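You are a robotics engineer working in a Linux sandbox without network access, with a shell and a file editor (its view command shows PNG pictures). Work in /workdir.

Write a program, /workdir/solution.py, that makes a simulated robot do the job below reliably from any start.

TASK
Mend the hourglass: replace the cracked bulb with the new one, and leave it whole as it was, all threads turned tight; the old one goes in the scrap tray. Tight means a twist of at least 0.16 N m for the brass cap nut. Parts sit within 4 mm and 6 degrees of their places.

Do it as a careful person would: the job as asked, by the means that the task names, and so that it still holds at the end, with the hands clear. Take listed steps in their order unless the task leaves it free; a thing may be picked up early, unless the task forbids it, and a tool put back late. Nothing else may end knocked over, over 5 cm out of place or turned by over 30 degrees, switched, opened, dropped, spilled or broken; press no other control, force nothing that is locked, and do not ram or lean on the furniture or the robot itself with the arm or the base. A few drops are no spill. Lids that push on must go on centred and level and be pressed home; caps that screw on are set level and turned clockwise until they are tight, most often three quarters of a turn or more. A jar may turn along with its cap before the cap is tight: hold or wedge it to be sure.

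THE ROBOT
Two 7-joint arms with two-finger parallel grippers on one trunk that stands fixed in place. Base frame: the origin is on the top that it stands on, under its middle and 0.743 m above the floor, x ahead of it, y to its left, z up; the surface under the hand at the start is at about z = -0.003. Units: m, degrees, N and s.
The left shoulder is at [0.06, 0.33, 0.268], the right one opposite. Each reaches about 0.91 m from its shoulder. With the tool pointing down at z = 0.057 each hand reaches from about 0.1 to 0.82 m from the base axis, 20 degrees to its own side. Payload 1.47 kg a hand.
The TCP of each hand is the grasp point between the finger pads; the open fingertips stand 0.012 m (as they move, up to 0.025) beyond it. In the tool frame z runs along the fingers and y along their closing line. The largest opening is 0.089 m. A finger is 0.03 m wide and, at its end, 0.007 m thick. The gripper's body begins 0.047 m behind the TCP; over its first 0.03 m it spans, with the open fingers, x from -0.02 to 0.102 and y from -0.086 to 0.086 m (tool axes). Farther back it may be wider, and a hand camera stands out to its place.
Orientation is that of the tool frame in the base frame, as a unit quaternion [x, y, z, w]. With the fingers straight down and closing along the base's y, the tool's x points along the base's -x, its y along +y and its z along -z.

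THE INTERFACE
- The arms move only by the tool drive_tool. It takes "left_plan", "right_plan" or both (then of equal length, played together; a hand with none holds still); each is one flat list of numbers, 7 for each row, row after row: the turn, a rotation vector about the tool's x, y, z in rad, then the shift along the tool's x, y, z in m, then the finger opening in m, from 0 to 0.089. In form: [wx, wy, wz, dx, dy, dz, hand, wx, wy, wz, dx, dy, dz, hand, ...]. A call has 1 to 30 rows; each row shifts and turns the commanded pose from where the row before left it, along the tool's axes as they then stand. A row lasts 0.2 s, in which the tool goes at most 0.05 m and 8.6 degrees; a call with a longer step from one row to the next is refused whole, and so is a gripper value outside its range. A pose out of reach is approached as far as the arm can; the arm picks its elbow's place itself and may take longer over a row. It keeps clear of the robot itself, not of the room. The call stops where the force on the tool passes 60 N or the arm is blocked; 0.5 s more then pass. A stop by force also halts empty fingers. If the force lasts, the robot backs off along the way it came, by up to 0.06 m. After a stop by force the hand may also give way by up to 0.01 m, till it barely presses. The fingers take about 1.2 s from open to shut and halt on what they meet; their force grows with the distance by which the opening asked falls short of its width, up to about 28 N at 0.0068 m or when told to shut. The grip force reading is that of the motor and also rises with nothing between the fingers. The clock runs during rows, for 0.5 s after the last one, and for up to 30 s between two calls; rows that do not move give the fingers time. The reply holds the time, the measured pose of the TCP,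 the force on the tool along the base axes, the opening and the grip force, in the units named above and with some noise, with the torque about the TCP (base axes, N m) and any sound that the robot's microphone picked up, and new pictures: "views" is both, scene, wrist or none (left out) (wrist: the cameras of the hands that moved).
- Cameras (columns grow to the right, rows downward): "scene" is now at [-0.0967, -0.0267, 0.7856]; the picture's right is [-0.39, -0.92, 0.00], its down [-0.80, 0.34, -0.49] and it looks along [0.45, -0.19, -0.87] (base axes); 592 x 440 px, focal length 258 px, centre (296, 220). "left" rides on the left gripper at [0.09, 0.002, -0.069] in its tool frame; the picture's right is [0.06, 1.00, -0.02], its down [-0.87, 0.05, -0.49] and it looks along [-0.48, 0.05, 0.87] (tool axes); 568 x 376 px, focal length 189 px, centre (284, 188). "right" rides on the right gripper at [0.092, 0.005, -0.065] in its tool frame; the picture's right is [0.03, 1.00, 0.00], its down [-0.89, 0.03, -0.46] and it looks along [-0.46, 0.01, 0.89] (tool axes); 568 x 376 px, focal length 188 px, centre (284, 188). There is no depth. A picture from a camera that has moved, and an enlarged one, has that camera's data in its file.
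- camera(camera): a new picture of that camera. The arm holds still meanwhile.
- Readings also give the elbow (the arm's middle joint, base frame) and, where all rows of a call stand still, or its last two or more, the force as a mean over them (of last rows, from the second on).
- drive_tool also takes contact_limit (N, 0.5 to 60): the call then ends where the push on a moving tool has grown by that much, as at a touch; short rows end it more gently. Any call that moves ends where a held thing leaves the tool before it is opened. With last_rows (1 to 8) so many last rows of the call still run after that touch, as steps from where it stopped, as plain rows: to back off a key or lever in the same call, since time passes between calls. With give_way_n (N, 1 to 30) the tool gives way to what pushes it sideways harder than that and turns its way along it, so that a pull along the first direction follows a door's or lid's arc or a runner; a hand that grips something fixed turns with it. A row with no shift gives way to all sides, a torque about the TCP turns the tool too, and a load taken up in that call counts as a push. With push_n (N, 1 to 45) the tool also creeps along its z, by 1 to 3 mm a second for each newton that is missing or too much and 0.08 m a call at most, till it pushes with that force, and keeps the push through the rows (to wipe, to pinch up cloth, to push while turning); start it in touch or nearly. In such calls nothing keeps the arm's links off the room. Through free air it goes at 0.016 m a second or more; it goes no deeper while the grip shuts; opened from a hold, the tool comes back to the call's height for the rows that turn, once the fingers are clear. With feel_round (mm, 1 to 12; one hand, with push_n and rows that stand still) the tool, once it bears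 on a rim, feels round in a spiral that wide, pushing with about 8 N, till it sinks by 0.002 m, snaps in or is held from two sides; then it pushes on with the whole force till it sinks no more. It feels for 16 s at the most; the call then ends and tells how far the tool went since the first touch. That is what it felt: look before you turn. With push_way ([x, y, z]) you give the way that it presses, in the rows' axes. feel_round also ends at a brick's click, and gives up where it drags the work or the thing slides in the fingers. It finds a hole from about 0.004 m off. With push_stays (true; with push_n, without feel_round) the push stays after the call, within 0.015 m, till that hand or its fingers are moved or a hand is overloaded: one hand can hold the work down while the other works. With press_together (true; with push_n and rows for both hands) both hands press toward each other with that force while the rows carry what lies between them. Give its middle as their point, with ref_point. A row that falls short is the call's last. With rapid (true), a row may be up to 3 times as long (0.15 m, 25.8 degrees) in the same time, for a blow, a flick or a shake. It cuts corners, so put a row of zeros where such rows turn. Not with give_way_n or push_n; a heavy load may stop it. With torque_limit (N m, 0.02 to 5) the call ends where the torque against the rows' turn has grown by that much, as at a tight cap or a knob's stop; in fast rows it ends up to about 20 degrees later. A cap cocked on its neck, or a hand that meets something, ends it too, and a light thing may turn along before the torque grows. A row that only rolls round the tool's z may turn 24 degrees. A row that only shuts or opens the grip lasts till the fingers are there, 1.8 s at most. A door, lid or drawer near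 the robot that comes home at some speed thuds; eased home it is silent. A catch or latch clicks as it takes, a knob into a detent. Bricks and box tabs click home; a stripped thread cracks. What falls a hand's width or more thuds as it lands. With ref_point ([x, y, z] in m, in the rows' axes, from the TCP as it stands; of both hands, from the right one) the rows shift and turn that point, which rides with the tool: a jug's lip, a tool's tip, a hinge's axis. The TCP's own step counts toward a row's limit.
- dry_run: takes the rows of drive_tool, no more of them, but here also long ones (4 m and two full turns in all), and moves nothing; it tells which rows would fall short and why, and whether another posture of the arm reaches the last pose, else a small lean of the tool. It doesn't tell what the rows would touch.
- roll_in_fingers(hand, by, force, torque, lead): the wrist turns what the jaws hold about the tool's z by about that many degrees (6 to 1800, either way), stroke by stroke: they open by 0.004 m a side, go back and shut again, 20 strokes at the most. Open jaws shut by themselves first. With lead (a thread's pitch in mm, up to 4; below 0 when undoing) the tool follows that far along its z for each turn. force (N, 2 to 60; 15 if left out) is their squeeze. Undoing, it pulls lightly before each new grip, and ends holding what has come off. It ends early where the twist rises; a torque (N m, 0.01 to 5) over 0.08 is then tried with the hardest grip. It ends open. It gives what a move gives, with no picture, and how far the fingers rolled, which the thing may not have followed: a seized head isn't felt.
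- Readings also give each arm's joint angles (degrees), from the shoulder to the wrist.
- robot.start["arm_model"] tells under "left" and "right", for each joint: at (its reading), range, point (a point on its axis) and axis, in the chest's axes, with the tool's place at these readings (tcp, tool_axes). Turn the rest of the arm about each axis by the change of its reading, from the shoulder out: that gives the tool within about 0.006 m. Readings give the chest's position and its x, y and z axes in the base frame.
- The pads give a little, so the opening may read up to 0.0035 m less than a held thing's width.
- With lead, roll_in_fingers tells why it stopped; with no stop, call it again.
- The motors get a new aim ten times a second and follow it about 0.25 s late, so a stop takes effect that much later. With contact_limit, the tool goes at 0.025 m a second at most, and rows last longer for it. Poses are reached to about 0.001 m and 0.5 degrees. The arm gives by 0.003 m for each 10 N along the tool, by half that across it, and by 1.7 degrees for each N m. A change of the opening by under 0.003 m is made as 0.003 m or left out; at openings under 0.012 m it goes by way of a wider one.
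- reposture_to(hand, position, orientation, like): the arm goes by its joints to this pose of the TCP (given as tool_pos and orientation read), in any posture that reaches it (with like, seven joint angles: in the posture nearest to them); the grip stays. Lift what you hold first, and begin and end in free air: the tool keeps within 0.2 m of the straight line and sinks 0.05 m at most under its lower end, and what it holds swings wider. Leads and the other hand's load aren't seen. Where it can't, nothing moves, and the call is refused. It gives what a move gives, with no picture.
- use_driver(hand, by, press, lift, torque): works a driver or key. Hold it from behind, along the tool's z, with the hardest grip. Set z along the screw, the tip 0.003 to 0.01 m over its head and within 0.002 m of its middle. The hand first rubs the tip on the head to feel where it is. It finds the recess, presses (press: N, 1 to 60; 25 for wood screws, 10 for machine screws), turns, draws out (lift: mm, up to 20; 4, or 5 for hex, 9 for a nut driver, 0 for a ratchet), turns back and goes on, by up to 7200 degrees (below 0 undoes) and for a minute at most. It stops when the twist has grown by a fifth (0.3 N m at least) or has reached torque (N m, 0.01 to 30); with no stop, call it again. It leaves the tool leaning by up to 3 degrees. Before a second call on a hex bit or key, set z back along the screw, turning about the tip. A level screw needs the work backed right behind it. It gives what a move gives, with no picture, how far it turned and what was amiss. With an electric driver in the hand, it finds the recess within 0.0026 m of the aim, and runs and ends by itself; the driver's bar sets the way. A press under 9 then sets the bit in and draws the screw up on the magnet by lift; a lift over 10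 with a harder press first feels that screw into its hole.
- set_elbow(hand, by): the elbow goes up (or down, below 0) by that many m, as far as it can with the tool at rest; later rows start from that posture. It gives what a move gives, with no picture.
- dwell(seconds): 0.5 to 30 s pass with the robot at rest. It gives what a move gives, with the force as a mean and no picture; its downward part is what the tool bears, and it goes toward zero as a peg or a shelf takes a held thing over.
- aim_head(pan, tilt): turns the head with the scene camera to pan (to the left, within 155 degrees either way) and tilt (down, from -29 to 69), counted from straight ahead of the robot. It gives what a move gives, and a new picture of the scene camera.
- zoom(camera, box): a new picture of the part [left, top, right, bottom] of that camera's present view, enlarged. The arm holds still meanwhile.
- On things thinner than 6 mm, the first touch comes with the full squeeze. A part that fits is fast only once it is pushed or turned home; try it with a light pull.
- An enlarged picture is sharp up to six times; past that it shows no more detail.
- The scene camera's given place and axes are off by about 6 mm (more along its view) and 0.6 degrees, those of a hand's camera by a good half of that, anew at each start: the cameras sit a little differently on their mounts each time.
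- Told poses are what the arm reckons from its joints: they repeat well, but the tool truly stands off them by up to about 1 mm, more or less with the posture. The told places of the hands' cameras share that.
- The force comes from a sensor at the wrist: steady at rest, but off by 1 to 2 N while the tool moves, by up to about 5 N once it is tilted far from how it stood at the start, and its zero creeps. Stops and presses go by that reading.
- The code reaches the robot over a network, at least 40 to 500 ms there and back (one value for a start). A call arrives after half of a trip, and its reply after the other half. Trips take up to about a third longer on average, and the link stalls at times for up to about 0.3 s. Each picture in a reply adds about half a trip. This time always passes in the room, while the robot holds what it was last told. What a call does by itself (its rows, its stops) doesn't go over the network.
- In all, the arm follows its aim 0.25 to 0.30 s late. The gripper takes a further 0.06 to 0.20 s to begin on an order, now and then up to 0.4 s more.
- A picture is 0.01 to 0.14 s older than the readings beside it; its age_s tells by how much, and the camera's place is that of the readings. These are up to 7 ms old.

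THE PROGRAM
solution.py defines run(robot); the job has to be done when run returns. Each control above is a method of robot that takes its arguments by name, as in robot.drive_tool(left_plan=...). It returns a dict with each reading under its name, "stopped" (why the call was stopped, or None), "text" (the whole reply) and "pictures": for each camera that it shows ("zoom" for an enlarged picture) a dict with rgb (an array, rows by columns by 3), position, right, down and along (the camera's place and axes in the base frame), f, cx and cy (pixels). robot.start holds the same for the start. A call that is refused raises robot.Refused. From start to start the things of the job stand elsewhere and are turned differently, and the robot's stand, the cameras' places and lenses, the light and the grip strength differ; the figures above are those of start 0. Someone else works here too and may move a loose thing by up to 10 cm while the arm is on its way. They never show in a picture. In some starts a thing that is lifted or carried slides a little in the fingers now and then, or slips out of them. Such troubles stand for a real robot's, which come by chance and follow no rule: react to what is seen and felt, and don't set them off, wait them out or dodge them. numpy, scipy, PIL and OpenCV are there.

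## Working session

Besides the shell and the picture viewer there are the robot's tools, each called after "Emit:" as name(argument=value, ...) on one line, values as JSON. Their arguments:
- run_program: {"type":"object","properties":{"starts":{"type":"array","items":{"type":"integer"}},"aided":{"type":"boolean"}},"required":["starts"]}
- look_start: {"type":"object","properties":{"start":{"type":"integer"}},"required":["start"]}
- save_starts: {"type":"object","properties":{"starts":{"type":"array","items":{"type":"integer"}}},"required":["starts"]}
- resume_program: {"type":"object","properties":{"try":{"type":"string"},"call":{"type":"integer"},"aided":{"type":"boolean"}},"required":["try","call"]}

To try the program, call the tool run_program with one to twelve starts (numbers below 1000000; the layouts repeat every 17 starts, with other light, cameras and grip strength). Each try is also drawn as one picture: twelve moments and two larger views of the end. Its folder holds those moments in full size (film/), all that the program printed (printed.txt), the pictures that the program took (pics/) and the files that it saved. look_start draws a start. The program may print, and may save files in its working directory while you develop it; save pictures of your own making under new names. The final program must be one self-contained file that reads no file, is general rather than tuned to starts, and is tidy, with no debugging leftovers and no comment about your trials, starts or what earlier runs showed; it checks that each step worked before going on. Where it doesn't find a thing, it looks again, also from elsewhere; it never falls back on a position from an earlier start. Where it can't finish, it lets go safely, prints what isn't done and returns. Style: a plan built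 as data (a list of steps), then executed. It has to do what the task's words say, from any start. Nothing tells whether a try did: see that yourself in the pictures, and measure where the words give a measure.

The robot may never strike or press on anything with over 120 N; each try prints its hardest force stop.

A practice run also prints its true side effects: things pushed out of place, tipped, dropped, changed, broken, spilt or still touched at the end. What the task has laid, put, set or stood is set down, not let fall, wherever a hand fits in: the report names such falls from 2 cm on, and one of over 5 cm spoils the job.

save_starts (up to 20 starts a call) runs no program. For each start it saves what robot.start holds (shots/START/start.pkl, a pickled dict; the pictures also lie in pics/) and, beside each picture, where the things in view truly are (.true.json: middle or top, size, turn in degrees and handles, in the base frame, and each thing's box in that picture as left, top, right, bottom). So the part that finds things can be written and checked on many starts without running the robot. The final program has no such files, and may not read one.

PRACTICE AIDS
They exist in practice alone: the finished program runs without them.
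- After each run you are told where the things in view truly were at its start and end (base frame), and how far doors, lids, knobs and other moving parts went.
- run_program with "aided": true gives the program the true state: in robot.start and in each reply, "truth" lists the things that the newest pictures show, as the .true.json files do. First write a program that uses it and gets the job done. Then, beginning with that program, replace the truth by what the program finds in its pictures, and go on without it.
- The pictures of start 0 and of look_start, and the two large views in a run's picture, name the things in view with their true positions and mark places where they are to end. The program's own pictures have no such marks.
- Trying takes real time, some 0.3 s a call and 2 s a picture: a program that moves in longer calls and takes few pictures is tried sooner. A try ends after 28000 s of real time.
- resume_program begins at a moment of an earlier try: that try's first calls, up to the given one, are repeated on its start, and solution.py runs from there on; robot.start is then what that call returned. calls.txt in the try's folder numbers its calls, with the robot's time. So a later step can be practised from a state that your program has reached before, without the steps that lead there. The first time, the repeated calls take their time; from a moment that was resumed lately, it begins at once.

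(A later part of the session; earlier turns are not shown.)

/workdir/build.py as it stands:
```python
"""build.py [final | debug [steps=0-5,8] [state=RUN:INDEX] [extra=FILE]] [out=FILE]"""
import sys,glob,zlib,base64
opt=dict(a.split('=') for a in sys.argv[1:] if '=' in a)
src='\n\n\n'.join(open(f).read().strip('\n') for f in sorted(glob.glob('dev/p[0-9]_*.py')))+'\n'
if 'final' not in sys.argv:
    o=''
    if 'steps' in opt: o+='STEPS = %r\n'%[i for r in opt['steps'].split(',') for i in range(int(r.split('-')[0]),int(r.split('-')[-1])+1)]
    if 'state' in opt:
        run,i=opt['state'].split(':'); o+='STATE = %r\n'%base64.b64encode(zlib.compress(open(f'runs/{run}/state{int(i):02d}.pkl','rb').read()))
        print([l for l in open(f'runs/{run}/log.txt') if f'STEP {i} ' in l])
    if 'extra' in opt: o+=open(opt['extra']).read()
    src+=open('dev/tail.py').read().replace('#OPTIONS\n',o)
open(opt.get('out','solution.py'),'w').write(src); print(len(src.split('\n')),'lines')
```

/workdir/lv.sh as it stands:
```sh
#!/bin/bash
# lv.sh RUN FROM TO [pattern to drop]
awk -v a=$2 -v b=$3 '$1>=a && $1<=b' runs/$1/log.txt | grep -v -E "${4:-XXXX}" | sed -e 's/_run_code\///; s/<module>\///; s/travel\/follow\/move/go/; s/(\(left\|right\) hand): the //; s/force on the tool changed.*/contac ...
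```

```bash
cd /workdir && W=150 ./lv.sh 012_start7 258 296 'settle'; ./lv.sh 012_start7 297 460 ' \. [lr] '; echo; ./lv.sh 012_start9 9 360 ' \. [lr] |match stand'
```

```text
 258 537.2 fit match cork collar .82 [.2875 .0409 .1444] y22.2 t0.0 s1.018 moved [ 1.3 -.9 -.3] err [-.5 -.1 .4] yaw 1.2 tilt 0
 258 537.2 STEP 12 put on the top plate real 802
 259 538.8 . l go 3 [.2857 .0417 .25 ] tw-88 F [.1,0.4,-.1] T -.01 w .0499 q [58,-21,-5,134,-2,67,-86]
 261 541.6 . l go 10 [.286 .0415 .2505] tw88 F [.2,0.5,0.0] T .0 w .0499 q [31,-22,19,134,8,68,81]
 262 541.6 fit match stand .51 [ .2861 .0416 -.0057] y22.2 t0.0 s1.018 moved [-.1 -.2 -.3] err [ .1 -.4 1.3] yaw .2 tilt 0
 263 546.0 . l go 11 [ .1242 -.1194 .1016] tw88 F [.1,0.5,-.1] T .0 w .0499 q [44,10,38,130,-9,43,94]
 265 549.8 . l go 15 [ .1255 -.1195 .1018] tw-96 F [.4,0.6,-.1] T .0 w .0499 q [20,17,63,130,-22,44,-80]
 266 549.8 fit match top plate .65 [ .1249 -.1198 -.0069] y-7.2 t0.0 s1.018 moved [-.2 .3 -1.4] err [-.1 .2 .1] yaw -.2 tilt 0
 267 552.7 . l go 16 [ .1253 -.1206 .2939] tw-51 F [.1,0.6,0.0] T -.01 w .038 q [-1,-20,73,110,19,77,-66]
 267 552.7 TROUBLE the left arm fell short (out of reach)
 268 555.3 . l go 9 [.2859 .0414 .2501] tw-88 F [.3,0.4,0.2] T -.02 w .0499 q [4,-28,41,133,19,70,-105]
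 270 558.1 . l go 10 [.2863 .0405 .2497] tw88 F [.1,0.3,-.2] T .0 w .0499 q [-31,-58,59,130,46,89,47]
 271 558.1 fit match stand .48 [ .2863 .0417 -.0059] y22.2 t0.0 s1.018 moved [ .2 .1 -.5] err [ .3 -.3 1.1] yaw .2 tilt 0
 272 562.6 . l go 11 [ .1237 -.1186 .1041] tw88 F [.3,0.4,-.2] T .0 w .0499 q [-21,-44,96,126,53,62,51]
 274 566.5 . l go 15 [ .1248 -.12 .102 ] tw-96 F [.4,0.4,-.2] T .0 w .0499 q [-49,-12,130,130,14,43,-106]
 275 566.5 fit match top plate .59 [ .1253 -.1201 -.0068] y-7.1 t0.0 s1.018 moved [ .4 -.3 -1.4] err [ .3 -.1 .2] yaw -.1 tilt 0
 276 570.9 . l go 16 [ .1261 -.1201 .0594] tw0 F [.4,0.6,0.2] T .01 w .038 q [-57,-18,139,131,19,37,-14]
 279 574.7 . l pick/reach_for/creep 7 [ .1255 -.1205 .0349] tw0 F [.4,0.3,-.3] T .0 w .038 q [-59,-21,142,131,24,34,-18]
 282 578.1 . l put_in/pick/close_on 2 [ .1248 -.1207 .0339] tw0 F [.4,0.5,0.0] T .02 w .0244 q [-59,-22,142,131,24,34,-17]
 283 580.3 . l put_in/pick/creep 8 [ .1248 -.1195 .0549] tw0 F [.5,0.5,-1.6] T -.02 w .0244 q [-56,-19,138,131,20,37,-14]
 284 583.6 . l go 13 [.2865 .0414 .2194] tw-0 F [.3,0.7,-1.5] T -.01 w .0244 q [-74,30,132,137,-24,66,20]
 287 587.0 . l put_in/lower/creep 23 [.2864 .0411 .216 ] tw-0 F [.5,0.3,-.5] T -.06 w .0244 q [-73,30,132,137,-24,66,20] STOP in row 6 contact
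 288 588.2 . l put_in/lower/creep 19 [.2865 .0411 .2161] tw-0 F [.4,0.4,-1.4] T -.01 w .0244 q [-73,30,131,137,-24,66,20] STOP in row 3 contact
 289 589.5 . l go 3 [.2875 .042 .2199] tw-0 F [.5,0.5,-1.9] T .0 w .0244 q [-73,30,131,137,-25,66,21]
 292 593.0 . l put_in/lower/creep 23 [.2875 .0413 .2154] tw-1 F [.5,0.9,-.3] T -.01 w .0244 q [-73,30,131,137,-25,66,20] STOP in row 6 contact
 293 594.1 . l put_in/lower/creep 19 [.2875 .0413 .2154] tw-1 F [.4,0.8,-.3] T -.01 w .0244 q [-73,30,131,137,-25,66,20] STOP in row 3 contact
 294 595.4 . l go 3 [.2866 .0425 .2207] tw-0 F [.7,0.4,-1.5] T .0 w .0244 q [-72,30,131,136,-25,68,21]
 318 624.0 TROUBLE the top plate does not go into its place
 331 645.9 fit match stand .48 [ .2858 .0419 -.0061] y22.2 t0.0 s1.018 moved [-.5 .2 -.7] err [-.2 -.1 .9] yaw .2 tilt 0
 335 654.2 fit match top plate .58 [ .1238 -.118 -.0066] y-2.1 t0.0 s1.018 moved [-1.1 1.7 -1.2] err [-.2 -. .4] yaw -.1 tilt 0
 379 717.1 TROUBLE the top plate does not go into its place
 392 739.2 fit match stand .49 [ .2859 .0417 -.0058] y22.5 t0.0 s1.018 moved [ .1 -.1 -.4] err [-.1 -.3 1.2] yaw .5 tilt 0
 396 747.5 fit match top plate .61 [ .1242 -.1191 -.0066] y-1.8 t0.0 s1.018 moved [-.7 .7 -1.2] err [ .2 -.1 .4] yaw .2 tilt 0
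 415 778.4 fit match top plate .60 [.2858 .0416 .1561] y22.9 t0.0 s1.018 moved [-.1 -.2 -.3] err [-.2 .6 .1] yaw -.1 tilt 0
 415 778.4 STEP 13 screw on the first cap nut real 1081
 419 782.9 fit match stand .55 [ .2858 .0415 -.0056] y22.8 t0.0 s1.018 moved [-.1 -.2 -.2] err [-.2 -.5 1.4] yaw .8 tilt 0
 423 789.6 fit match first cap nut .50 [ .3814 -.1028 -.0059] y-172.8 t0.0 s1.018 moved [ 1.6 2.5 -.5] err [.4 .2 1.1] yaw 22.2 tilt 0
 448 839.4 fit match first cap nut .65 [.3341 .0637 .1719] y22.8 t0.0 s1.018 moved [-.5 1.7 3.2] err [-.9 -.3 .9] yaw 56.8 tilt 0
 448 839.4 TROUBLE the first cap nut does not sit in its place
 453 844.7 fit match stand .52 [ .2851 .0427 -.0056] y23.5 t0.0 s1.018 moved [-.8 1.2 -.2] err [-.9 -.3 1.4] yaw .5 tilt 0

 9 12.0 spot leaflet .41 [ .596 .064 -.003] s0.95 
 9 12.0 spot scrap tray .78 [ .272 .216 -.003] s0.95 err [ 8. -1. 5.] yaw -31.0 tilt 0
 9 12.0 spot stand .14 [ .194 -.234 -.003] s0.94 err [6. 5. 5.] yaw -3.0 tilt 0
 9 12.0 spot new bulb .30 [ .326 -.168 -.003] s0.96 err [3. . 5.] yaw 5.0 tilt 0
 9 12.0 spot cork rest .50 [ .32 -.024 -.003] s0.95 
 9 12.0 spot plant .21 [ .644 -.512 -.003] s1.00 
 9 12.0 STEP 1 choose the working arm real 21
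 10 20.9 STEP 2 measure the hourglass real 27
 14 31.0 spot stand .03 [ .184 -.244 -.003] s1.00 err [-4. -5. 5.] yaw -3.0 tilt 0
 18 37.6 spot stand .14 [ .186 -.236 -.003] s0.94 err [-2. 3. 5.] yaw -3.0 tilt 0
 26 47.1 fit calibrate stand .63 [ .1884 -.2387 -.0036] y3.3 t0.0 s0.936 moved [. . .] err [.4 .3 4.4] yaw .3 tilt 0
 31 57.9 STEP 3 make room to work real 75
 35 63.0 spot new bulb .18 [ .322 -.166 -.0049] s0.94 err [-1. 2. 3.1] yaw 5.0 tilt 0
 50 91.7 STEP 4 take off the first cap nut real 151
 87 199.9 STEP 5 take off the second cap nut real 354
 124 306.2 STEP 6 take off the third cap nut real 546
 181 456.5 STEP 7 take off the top plate real 787
 198 490.7 STEP 8 take off the cork collar real 822
 216 527.8 STEP 9 put the cracked bulb in the scrap tray real 861
 220 534.0 spot scrap tray .70 [ .262 .218 -.0049] s0.95 err [-2. 1. 3.1] yaw -31.0 tilt 0
 239 572.7 STEP 10 put in the new bulb real 905
 247 586.5 spot new bulb .24 [ .324 -.17 -.0049] s0.94 err [ 1. -2. 3.1] yaw 5.0 tilt 0
 251 591.6 fit match new bulb .80 [ .3236 -.1682 -.0049] y0.0 t0.0 s0.936 moved [-.4 1.8 .1] err [ .6 -.2 3.1] yaw 5.0 tilt 0
 271 631.2 fit match new bulb .80 [ .1768 -.1117 .0149] y3.9 t0.0 s0.936 moved [-.3 -.9 .2] err [-.2 .3 3.9] yaw 2.9 tilt 0
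 271 631.2 STEP 11 put on the cork collar real 962
 279 642.5 fit match new bulb .80 [ .1766 -.1117 .0147] y3.9 t0.0 s0.936 moved [-.7 -1. . ] err [-.4 .3 3.7] yaw 2.9 tilt 0
 283 650.2 fit match cork collar .84 [ .41 .1789 -.0082] y-114.7 t0.0 s0.936 moved [-.4 -.1 -3.3] err [ . -.1 -.2] yaw .3 tilt 0
 314 705.8 fit match cork collar .86 [ .1771 -.1109 .1333] y3.9 t0.0 s0.936 moved [-.2 -.3 .2] err [.1 .1 .3] yaw 15.9 tilt 0
 314 705.8 STEP 12 put on the top plate real 1044
 322 720.6 fit match top plate .64 [ .4556 .3288 -.0075] y94.9 t0.0 s0.936 moved [-. -.5 -2.6] err [-.4 -.2 .5] yaw -.1 tilt 0
 340 755.6 fit match top plate .61 [ .178 -.1108 .1442] y3.8 t0.0 s0.936 moved [ .6 -. .4] err [-. .2 1.2] yaw -.2 tilt 0
 340 755.6 STEP 13 screw on the first cap nut real 1096
 348 770.7 fit match first cap nut .51 [ .1387 .077 -.0069] y-104.0 t0.0 s0.936 moved [-1.4 2.5 -2. ] err [-.3 -. 1.1] yaw -35.0 tilt 0
```

```bash
cd /workdir && W=150 ./lv.sh 012_start8 322 374 'settle'; ./lv.sh 012_start8 375 470 'settle| go |lower'
```

```text
 323 633.7 . l go 10 [ .2438 -.0754 .2515] tw-88 F [.2,0.7,-.3] T .0 w .0496 q [43,-6,22,119,2,67,-90]
 324 633.7 fit match first cap nut .57 [ .2439 -.0765 .1581] y-32.5 t0.0 s0.962 moved [ .2 -.6 .7] err [-.1 .5 1.1] yaw -43.5 tilt 0
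 324 633.7 STEP 14 screw on the second cap nut real 922
 325 635.3 . l go 3 [ .2014 -.049 .251 ] tw-88 F [.1,0.7,-.5] T .0 w .0496 q [45,-15,22,127,6,66,-93]
 327 638.1 . l go 10 [ .2018 -.0492 .2527] tw88 F [.4,0.9,-.5] T .0 w .0496 q [22,-18,43,126,13,68,77]
 328 638.1 fit match stand .54 [ .2058 -.0446 -.0072] y-40.3 t0.0 s0.962 moved [ 4.3 4.4 -. ] err [ .8 -.6 2.8] yaw -.3 tilt 0
 329 641.9 . l go 9 [ .29 -.1803 .0835] tw88 F [.1,0.9,0.0] T .0 w .0496 q [33,33,37,105,-25,51,104]
 331 644.5 . l go 10 [ .2902 -.1797 .0839] tw-96 F [-.1,0.4,-.4] T .0 w .0496 q [12,52,68,102,-54,65,-64]
 332 644.5 fit match second cap nut .54 [ .289 -.1792 -.0082] y-114.1 t0.0 s0.962 moved [-1.1 .5 -1. ] err [ . -.2 1.8] yaw -24.1 tilt 0
 333 646.8 . l go 7 [ .2886 -.1794 .0403] tw0 F [.1,0.3,-.1] T .0 w .0316 q [23,44,50,104,-43,52,27]
 336 650.1 . l pick/reach_for/creep 6 [ .289 -.1791 .0192] tw0 F [.2,0.4,-.2] T .0 w .0316 q [24,46,48,105,-45,50,28]
 337 651.7 . l start_nut/pick/close_on 2 [ .2888 -.1791 .0191] tw0 F [.1,0.5,-.2] T .0 w .0192 q [24,46,48,105,-45,49,28]
 338 653.7 . l start_nut/pick/creep 7 [ .2891 -.1798 .0406] tw0 F [.5,0.6,-.9] T .0 w .0192 q [23,44,50,105,-42,51,27]
 339 655.6 . l go 16 [ .2718 -.1339 .223 ] tw9 F [.2,0.3,-.2] T .0 w .0 q [4,19,69,108,-20,67,24] {'heard': 'thud'} STOP in row 7 held thing left the 
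 339 655.6 SOUND ['heard: thud']
 339 655.6 TROUBLE the second cap nut slipped out of the fingers
 340 656.9 . l recover/let_go 2 [ .2721 -.1342 .223 ] tw9 F [.3,0.5,-.3] T .01 w .0127 q [4,20,69,107,-20,67,24]
 341 657.9 . l rise/follow/move 2 [ .2716 -.1337 .2704] tw9 F [.4,0.6,-.7] T .0 w .0127 q [2,16,71,102,-16,73,21]
 342 659.9 . l go 7 [ .2055 -.0443 .2508] tw88 F [.3,0.6,-.3] T .0 w .0499 q [-9,-38,63,125,35,77,59]
 344 662.6 . l go 10 [ .206 -.0453 .2516] tw-96 F [-.3,0.5,-.8] T -.01 w .0499 q [28,-18,37,127,12,67,-106]
 345 662.6 fit match stand .55 [ .2057 -.0445 -.0073] y-40.4 t0.0 s0.962 moved [-.1 .2 -.1] err [ .7 -.5 2.7] yaw -.4 tilt 0
 346 665.3 . l go 4 [ .2726 -.1341 .2878] tw-88 F [.0,0.5,-.8] T .0 w .0499 q [25,9,44,99,-6,75,-83]
 348 668.0 . l go 10 [ .2717 -.1337 .2875] tw88 F [.0,1.2,-.4] T .01 w .0499 q [36,7,32,100,-4,74,91]
 349 668.0 fit match second cap nut .13 [ .2792 -.1209 .1961] y-104.6 t0.3 s0.962 moved [ 7.2 12.9 -.6] err [ 35.2 -43.9 39.1] yaw 4.4 tilt 0
 350 669.3 . l go 2 [ .2721 -.1337 .3201] tw88 F [.0,0.9,-.3] T .0 w .0499 q [36,7,32,95,-4,79,90]
 352 672.0 . l go 10 [ .2718 -.1338 .3195] tw-96 F [.2,0.5,-.4] T .01 w .0499 q [26,8,43,95,-6,80,-92]
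 353 672.0 spot second cap nut .57 [ .397 -.1558 -.0071] s0.96 err [-2. 1.2 4.9] yaw 37.4 tilt 90
 354 675.0 . l go 10 [ .3972 -.1548 .0845] tw-104 F [.3,0.4,0.2] T .01 w .0499 q [27,38,35,96,-25,55,-88]
 356 676.5 . l go 4 [ .397 -.1553 .0832] tw-152 F [.4,0.5,-.2] T .01 w .0499 q [21,41,43,96,-33,57,-132]
 357 676.5 fit match second cap nut .47 [ .4008 -.1556 -.0066] y-104.6 t0.0 s0.962 moved [3.8 .2 .5] err [1.8 1.4 5.4] yaw 37.4 tilt 90
 358 678.3 . l go 4 [ .4005 -.1564 .0407] tw-128 F [.3,0.4,-.2] T .0 w .0319 q [25,44,36,96,-32,51,-109]
 361 681.6 . l pick/reach_for/creep 6 [ .4002 -.1557 .0195] tw-128 F [.4,0.7,-.2] T .01 w .0319 q [26,46,35,96,-33,49,-108]
 364 684.8 . l start_nut/pick/close_on 2 [ .4005 -.1558 .0191] tw-128 F [.4,0.6,-.5] T .0 w .0208 q [26,46,35,96,-33,49,-108]
 365 686.8 . l start_nut/pick/creep 7 [ .4003 -.1557 .0402] tw-128 F [.2,0.9,-.7] T .0 w .0208 q [25,44,36,96,-32,51,-109]
 366 691.8 . l go 22 [.2146 .0062 .1974] tw152 F [.3,0.7,-.5] T .0 w .0208 q [-21,-66,64,136,56,89,105]
 369 695.4 . l start_nut/lower/creep 13 [.2151 .0053 .1908] tw152 F [.3,0.8,0.0] T .0 w .0205 q [-21,-66,65,137,56,88,105] STOP in row 7 contact
 370 696.4 . l start_nut/lower/creep 8 [.2152 .0051 .1908] tw152 F [.3,0.9,-.3] T .0 w .0205 q [-21,-66,65,137,56,88,105] STOP in row 2 contact
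 371 699.9 . l screw_on_nut/start_nut 14 [.2149 .0048 .1908] tw-152 F [.0,1.3,4.9] T -.01 w .0205 q [31,-22,32,142,14,57,-164]
 372 701.6 . l start_nut/is_threaded/creep 6 [.2155 .0058 .1929] tw-152 F [.1,0.6,-.7] T .0 w .0205 q [31,-23,32,142,14,58,-164]
 373 705.4 . l go 16 [.2157 .0047 .1988] tw152 F [.3,0.7,-.7] T .0 w .0205 q [-24,-71,64,135,58,93,103]
 378 713.6 . l screw_on_nut/start_nut 14 [.2159 .004 .1907] tw-152 F [-.8,0.3,5.6] T .02 w .0205 q [25,-24,37,142,17,58,-166]
 379 715.4 . l start_nut/is_threaded/creep 6 [.2159 .0052 .1936] tw-152 F [-.3,0.7,-.5] T .0 w .0205 q [25,-24,37,142,17,59,-166]
 380 719.2 . l go 16 [.2155 .0067 .1979] tw152 F [.0,0.2,-.8] T .0 w .0205 q [-26,-76,63,135,61,98,100]
 385 727.4 . l screw_on_nut/start_nut 14 [.2148 .0049 .1904] tw-152 F [-.4,1.6,6.0] T .01 w .0205 q [20,-25,41,142,19,59,-168]
 386 729.2 . l start_nut/is_threaded/creep 6 [.2148 .0058 .1927] tw-152 F [.0,0.5,-.8] T .0 w .0205 q [20,-25,41,142,19,60,-168]
 387 733.0 . l go 16 [.2141 .0069 .1978] tw152 F [-.1,0.5,-.6] T .0 w .0205 q [-27,-78,63,135,62,99,100]
 392 741.1 . l screw_on_nut/start_nut 14 [.2131 .0059 .1902] tw-152 F [-.6,1.2,5.0] T .0 w .0205 q [18,-27,44,142,21,59,-170]
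 393 742.9 . l start_nut/is_threaded/creep 6 [.213 .0069 .1922] tw-152 F [.3,0.8,-.9] T .0 w .0205 q [18,-27,43,142,21,60,-170]
 394 746.7 . l go 16 [.2136 .0053 .199 ] tw152 F [.4,0.5,-.8] T .0 w .0205 q [-26,-76,63,135,61,98,100]
 399 754.7 . l screw_on_nut/start_nut 14 [.2126 .0047 .1903] tw-152 F [-.7,1.2,5.9] T .0 w .0205 q [20,-26,42,142,19,59,-168]
 400 756.5 . l start_nut/is_threaded/creep 6 [.2128 .005 .1928] tw-152 F [.4,0.4,-.8] T .0 w .0205 q [20,-26,42,142,19,59,-168]
 401 760.3 . l go 16 [.2137 .004 .198 ] tw152 F [.4,0.5,-.8] T .0 w .0205 q [-26,-77,63,135,62,98,101]
 404 766.8 . l screw_on_nut/start_nut 14 [.2137 .0028 .1902] tw-152 F [-.8,1.0,5.6] T .0 w .0205 q [18,-26,44,141,20,59,-168]
 405 768.6 . l start_nut/is_threaded/creep 6 [.2133 .0042 .1924] tw-151 F [.1,0.3,-.7] T .0 w .0205 q [18,-26,44,141,20,60,-168]
 406 772.4 . l go 16 [.2162 .0039 .1984] tw151 F [.2,0.3,-.7] T .0 w .0205 q [-28,-77,63,135,62,99,99]
 411 780.5 . l screw_on_nut/start_nut 14 [.2156 .0024 .1899] tw-152 F [-1.0,0.6,5.2] T .01 w .0205 q [18,-25,43,141,20,59,-169]
 412 782.3 . l start_nut/is_threaded/creep 6 [.2158 .0037 .1923] tw-152 F [.2,0.5,-.8] T .0 w .0205 q [18,-26,43,141,20,60,-169]
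 412 782.3 TROUBLE the second cap nut does not take the thread
 413 784.3 . l recover/creep 7 [.2156 .0041 .2134] tw-152 F [.2,0.6,-.9] T .0 w .0205 q [19,-27,41,139,20,64,-169]
 414 788.2 . l go 16 [ .2304 -.211 .0389] tw-0 F [.9,0.7,-.9] T -.01 w .0205 q [47,37,28,104,-24,45,15]
 419 796.3 . l lay_aside/set_down/let_go 2 [ .2303 -.2098 .0183] tw-0 F [.2,0.6,-.3] T .0 w .0332 q [47,39,28,104,-26,44,17]
 420 797.3 . l rise/follow/move 1 [ .2306 -.2093 .0489] tw0 F [.2,0.8,-.3] T .0 w .0332 q [46,36,30,104,-24,46,16]
 421 799.0 . l rise/follow/move 6 [ .23 -.2095 .2697] tw0 F [-.2,0.6,-1.0] T .0 w .0332 q [43,21,36,87,-13,76,8]
 422 801.4 . l go 9 [ .2062 -.0447 .2518] tw88 F [.1,0.8,-.3] T .0 w .0499 q [26,-18,38,127,12,67,78]
 424 804.1 . l go 10 [ .2058 -.0447 .2513] tw-88 F [.3,0.6,-.3] T .0 w .0499 q [49,-14,18,127,5,67,-92]
 425 804.1 fit match stand .56 [ .2059 -.0448 -.0071] y-40.4 t0.0 s0.962 moved [ .1 -.3 . ] err [ .9 -.8 2.9] yaw -.4 tilt 0
 426 808.2 . l go 10 [ .2295 -.2106 .0848] tw-104 F [.2,0.8,-.7] T .0 w .0499 q [54,30,21,104,-13,49,-96]
 428 810.9 . l go 10 [ .229 -.2083 .0828] tw72 F [.2,0.8,-.6] T .0 w .0499 q [83,28,-12,104,7,48,68]
 429 810.9 fit match second cap nut .37 [ .2303 -.21 -.0066] y5.7 t0.0 s0.962 moved [ .5 -.6 .6] err [-1.7 2. 5.4] yaw 29.7 tilt 90
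 430 813.0 . l go 6 [ .2317 -.21 .041 ] tw0 F [.6,0.5,-.3] T .0 w .0319 q [72,32,1,105,-1,42,1]
 433 816.3 . l pick/reach_for/creep 6 [ .2301 -.2106 .0195] tw-0 F [-.1,0.4,-.4] T .01 w .0319 q [71,35,1,105,-1,40,0]
 436 819.4 . l start_nut/pick/close_on 2 [ .23 -.2098 .0191] tw-0 F [.1,0.7,-.5] T .0 w .0205 q [71,35,2,105,-1,41,0]
 437 821.4 . l start_nut/pick/creep 7 [ .2305 -.2097 .0403] tw-0 F [.0,0.7,-.8] T .0 w .0205 q [71,33,2,104,-1,43,0]
 438 825.4 . l go 17 [.2141 .0043 .1979] tw152 F [.1,0.6,-.9] T .0 w .0205 q [50,-20,14,141,6,58,148]
 443 833.4 . l screw_on_nut/start_nut 14 [.2156 .0039 .1912] tw-153 F [.6,2.1,5.0] T .0 w .0205 q [94,-21,-27,142,-11,57,-143]
 444 835.1 . l start_nut/is_threaded/creep 6 [.2154 .0047 .1935] tw-152 F [.2,0.6,-.7] T .0 w .0205 q [93,-21,-27,142,-11,58,-143]
 445 838.9 . l go 16 [.2171 .0042 .1984] tw152 F [.4,0.8,-.6] T .0 w .0205 q [45,-20,18,141,7,58,146]
 450 847.0 . l screw_on_nut/start_nut 14 [.2164 .0036 .1909] tw-152 F [-.6,0.8,4.4] T .0 w .0205 q [87,-20,-21,142,-8,57,-146]
 451 848.0 . l start_nut/is_threaded/creep 6 [.2165 .004 .1908] tw-152 F [.1,0.9,0.3] T .0 w .0205 q [88,-20,-23,142,-9,57,-145] STOP in row 2 contact
 452 852.1 . l screw_on_nut/stroke 16 [.2153 .0043 .1873] tw152 F [.3,0.5,-.4] T .0 w .0319 q [42,-20,22,142,8,56,146]
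 453 856.3 . l screw_on_nut/stroke 15 [.2149 .004 .1869] tw-152 F [.4,0.7,-.2] T .0 w .0 q [85,-19,-19,142,-8,56,-146]
 453 856.3 TROUBLE the fingers lost the second cap nut
 454 857.7 . l recover/let_go 2 [.2149 .004 .1869] tw-152 F [.2,0.4,-.7] T .01 w .0127 q [85,-19,-19,142,-8,56,-146]
 455 858.9 . l rise/follow/move 3 [.2151 .0046 .2698] tw-152 F [.1,0.5,-.3] T .0 w .0127 q [86,-24,-19,132,-8,71,-145]
 456 860.5 . l go 5 [ .206 -.0456 .2519] tw-88 F [.1,0.5,-.4] T .0 w .0499 q [79,-14,-10,127,-2,66,-86]
 458 863.2 . l go 10 [ .2055 -.0444 .252 ] tw88 F [.1,0.8,-.4] T .0 w .0499 q [63,-14,5,127,1,66,87]
 459 863.2 fit match stand .51 [ .2058 -.045 -.0073] y-40.6 t0.0 s0.962 moved [-. -.2 -.1] err [-.2 -1. 2.7] yaw -.6 tilt 0
 460 866.9 . l go 7 [.2152 .0042 .2093] tw152 F [.2,1.0,-.2] T .0 w .0319 q [51,-20,12,140,5,60,147]
 461 868.7 . l screw_on_nut/reach_for/creep 6 [.2153 .0042 .1876] tw152 F [.1,0.5,-.4] T .0 w .0319 q [51,-19,13,142,5,56,148]
 462 873.1 . l screw_on_nut/stroke 15 [.2149 .0042 .1871] tw-152 F [-.5,0.8,2.1] T .01 w .0 q [96,-21,-30,142,-12,57,-142]
 462 873.1 TROUBLE the fingers lost the second cap nut
 463 874.4 . l recover/let_go 2 [.2157 .0041 .1863] tw-152 F [.3,0.7,-.5] T .0 w .0127 q [96,-21,-30,142,-12,56,-142]
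 464 875.6 . l rise/follow/move 3 [.2149 .0041 .2702] tw-152 F [.2,0.6,-.8] T .0 w .0127 q [95,-25,-25,132,-12,72,-141]
 465 880.4 . l go 21 [.3601 .3297 .4225] tw0 F [-.1,0.1,-.3] T .01 w .0127 q [22,-32,-14,113,-7,99,9]
 465 880.4 END real 1278
```

```bash
cd /workdir && ls && ls dev runs && wc -l dev/p*.py dev/tail.py build.py
```

```text
build.py
cal.pkl
cal.py
dev
lay.py
lg.py
lib.py
lv.sh
mock.py
mont.py
pics
runs
sh.sh
shots
solution.py
start0
sv.py
t1.py
t2.py
t3.py
t4.py
t5.py
t6.py
t7.py
t8.py
t9.py
v
vis.py
dev:
arm1.py
base0.py
explore9.py
p1_geometry.py
p2_shapes.py
p3_vision.py
p4_things.py
p5_arm.py
p6_bench.py
p7_steps.py
shp.py
tail.py

runs:
002_start10
004_start10
005_start10
006_start10
007_start10
007_start27
007_start44
008_start0
008_start1
008_start10
008_start14
008_start8
008_start9
009_start14
010_start17
010_start18
010_start19
010_start20
010_start21
010_start22
010_start23
010_start24
010_start25
010_start26
010_start28
010_start33
011_start22
011_start26
011_start27
011_start29
011_start30
011_start31
011_start32
011_start33
012_start0
012_start1
012_start27
012_start7
012_start8
012_start9
   96 dev/p1_geometry.py
   86 dev/p2_shapes.py
  199 dev/p3_vision.py
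  135 dev/p4_things.py
  298 dev/p5_arm.py
  236 dev/p6_bench.py
  433 dev/p7_steps.py
   84 dev/tail.py
   13 build.py
 1580 total
```

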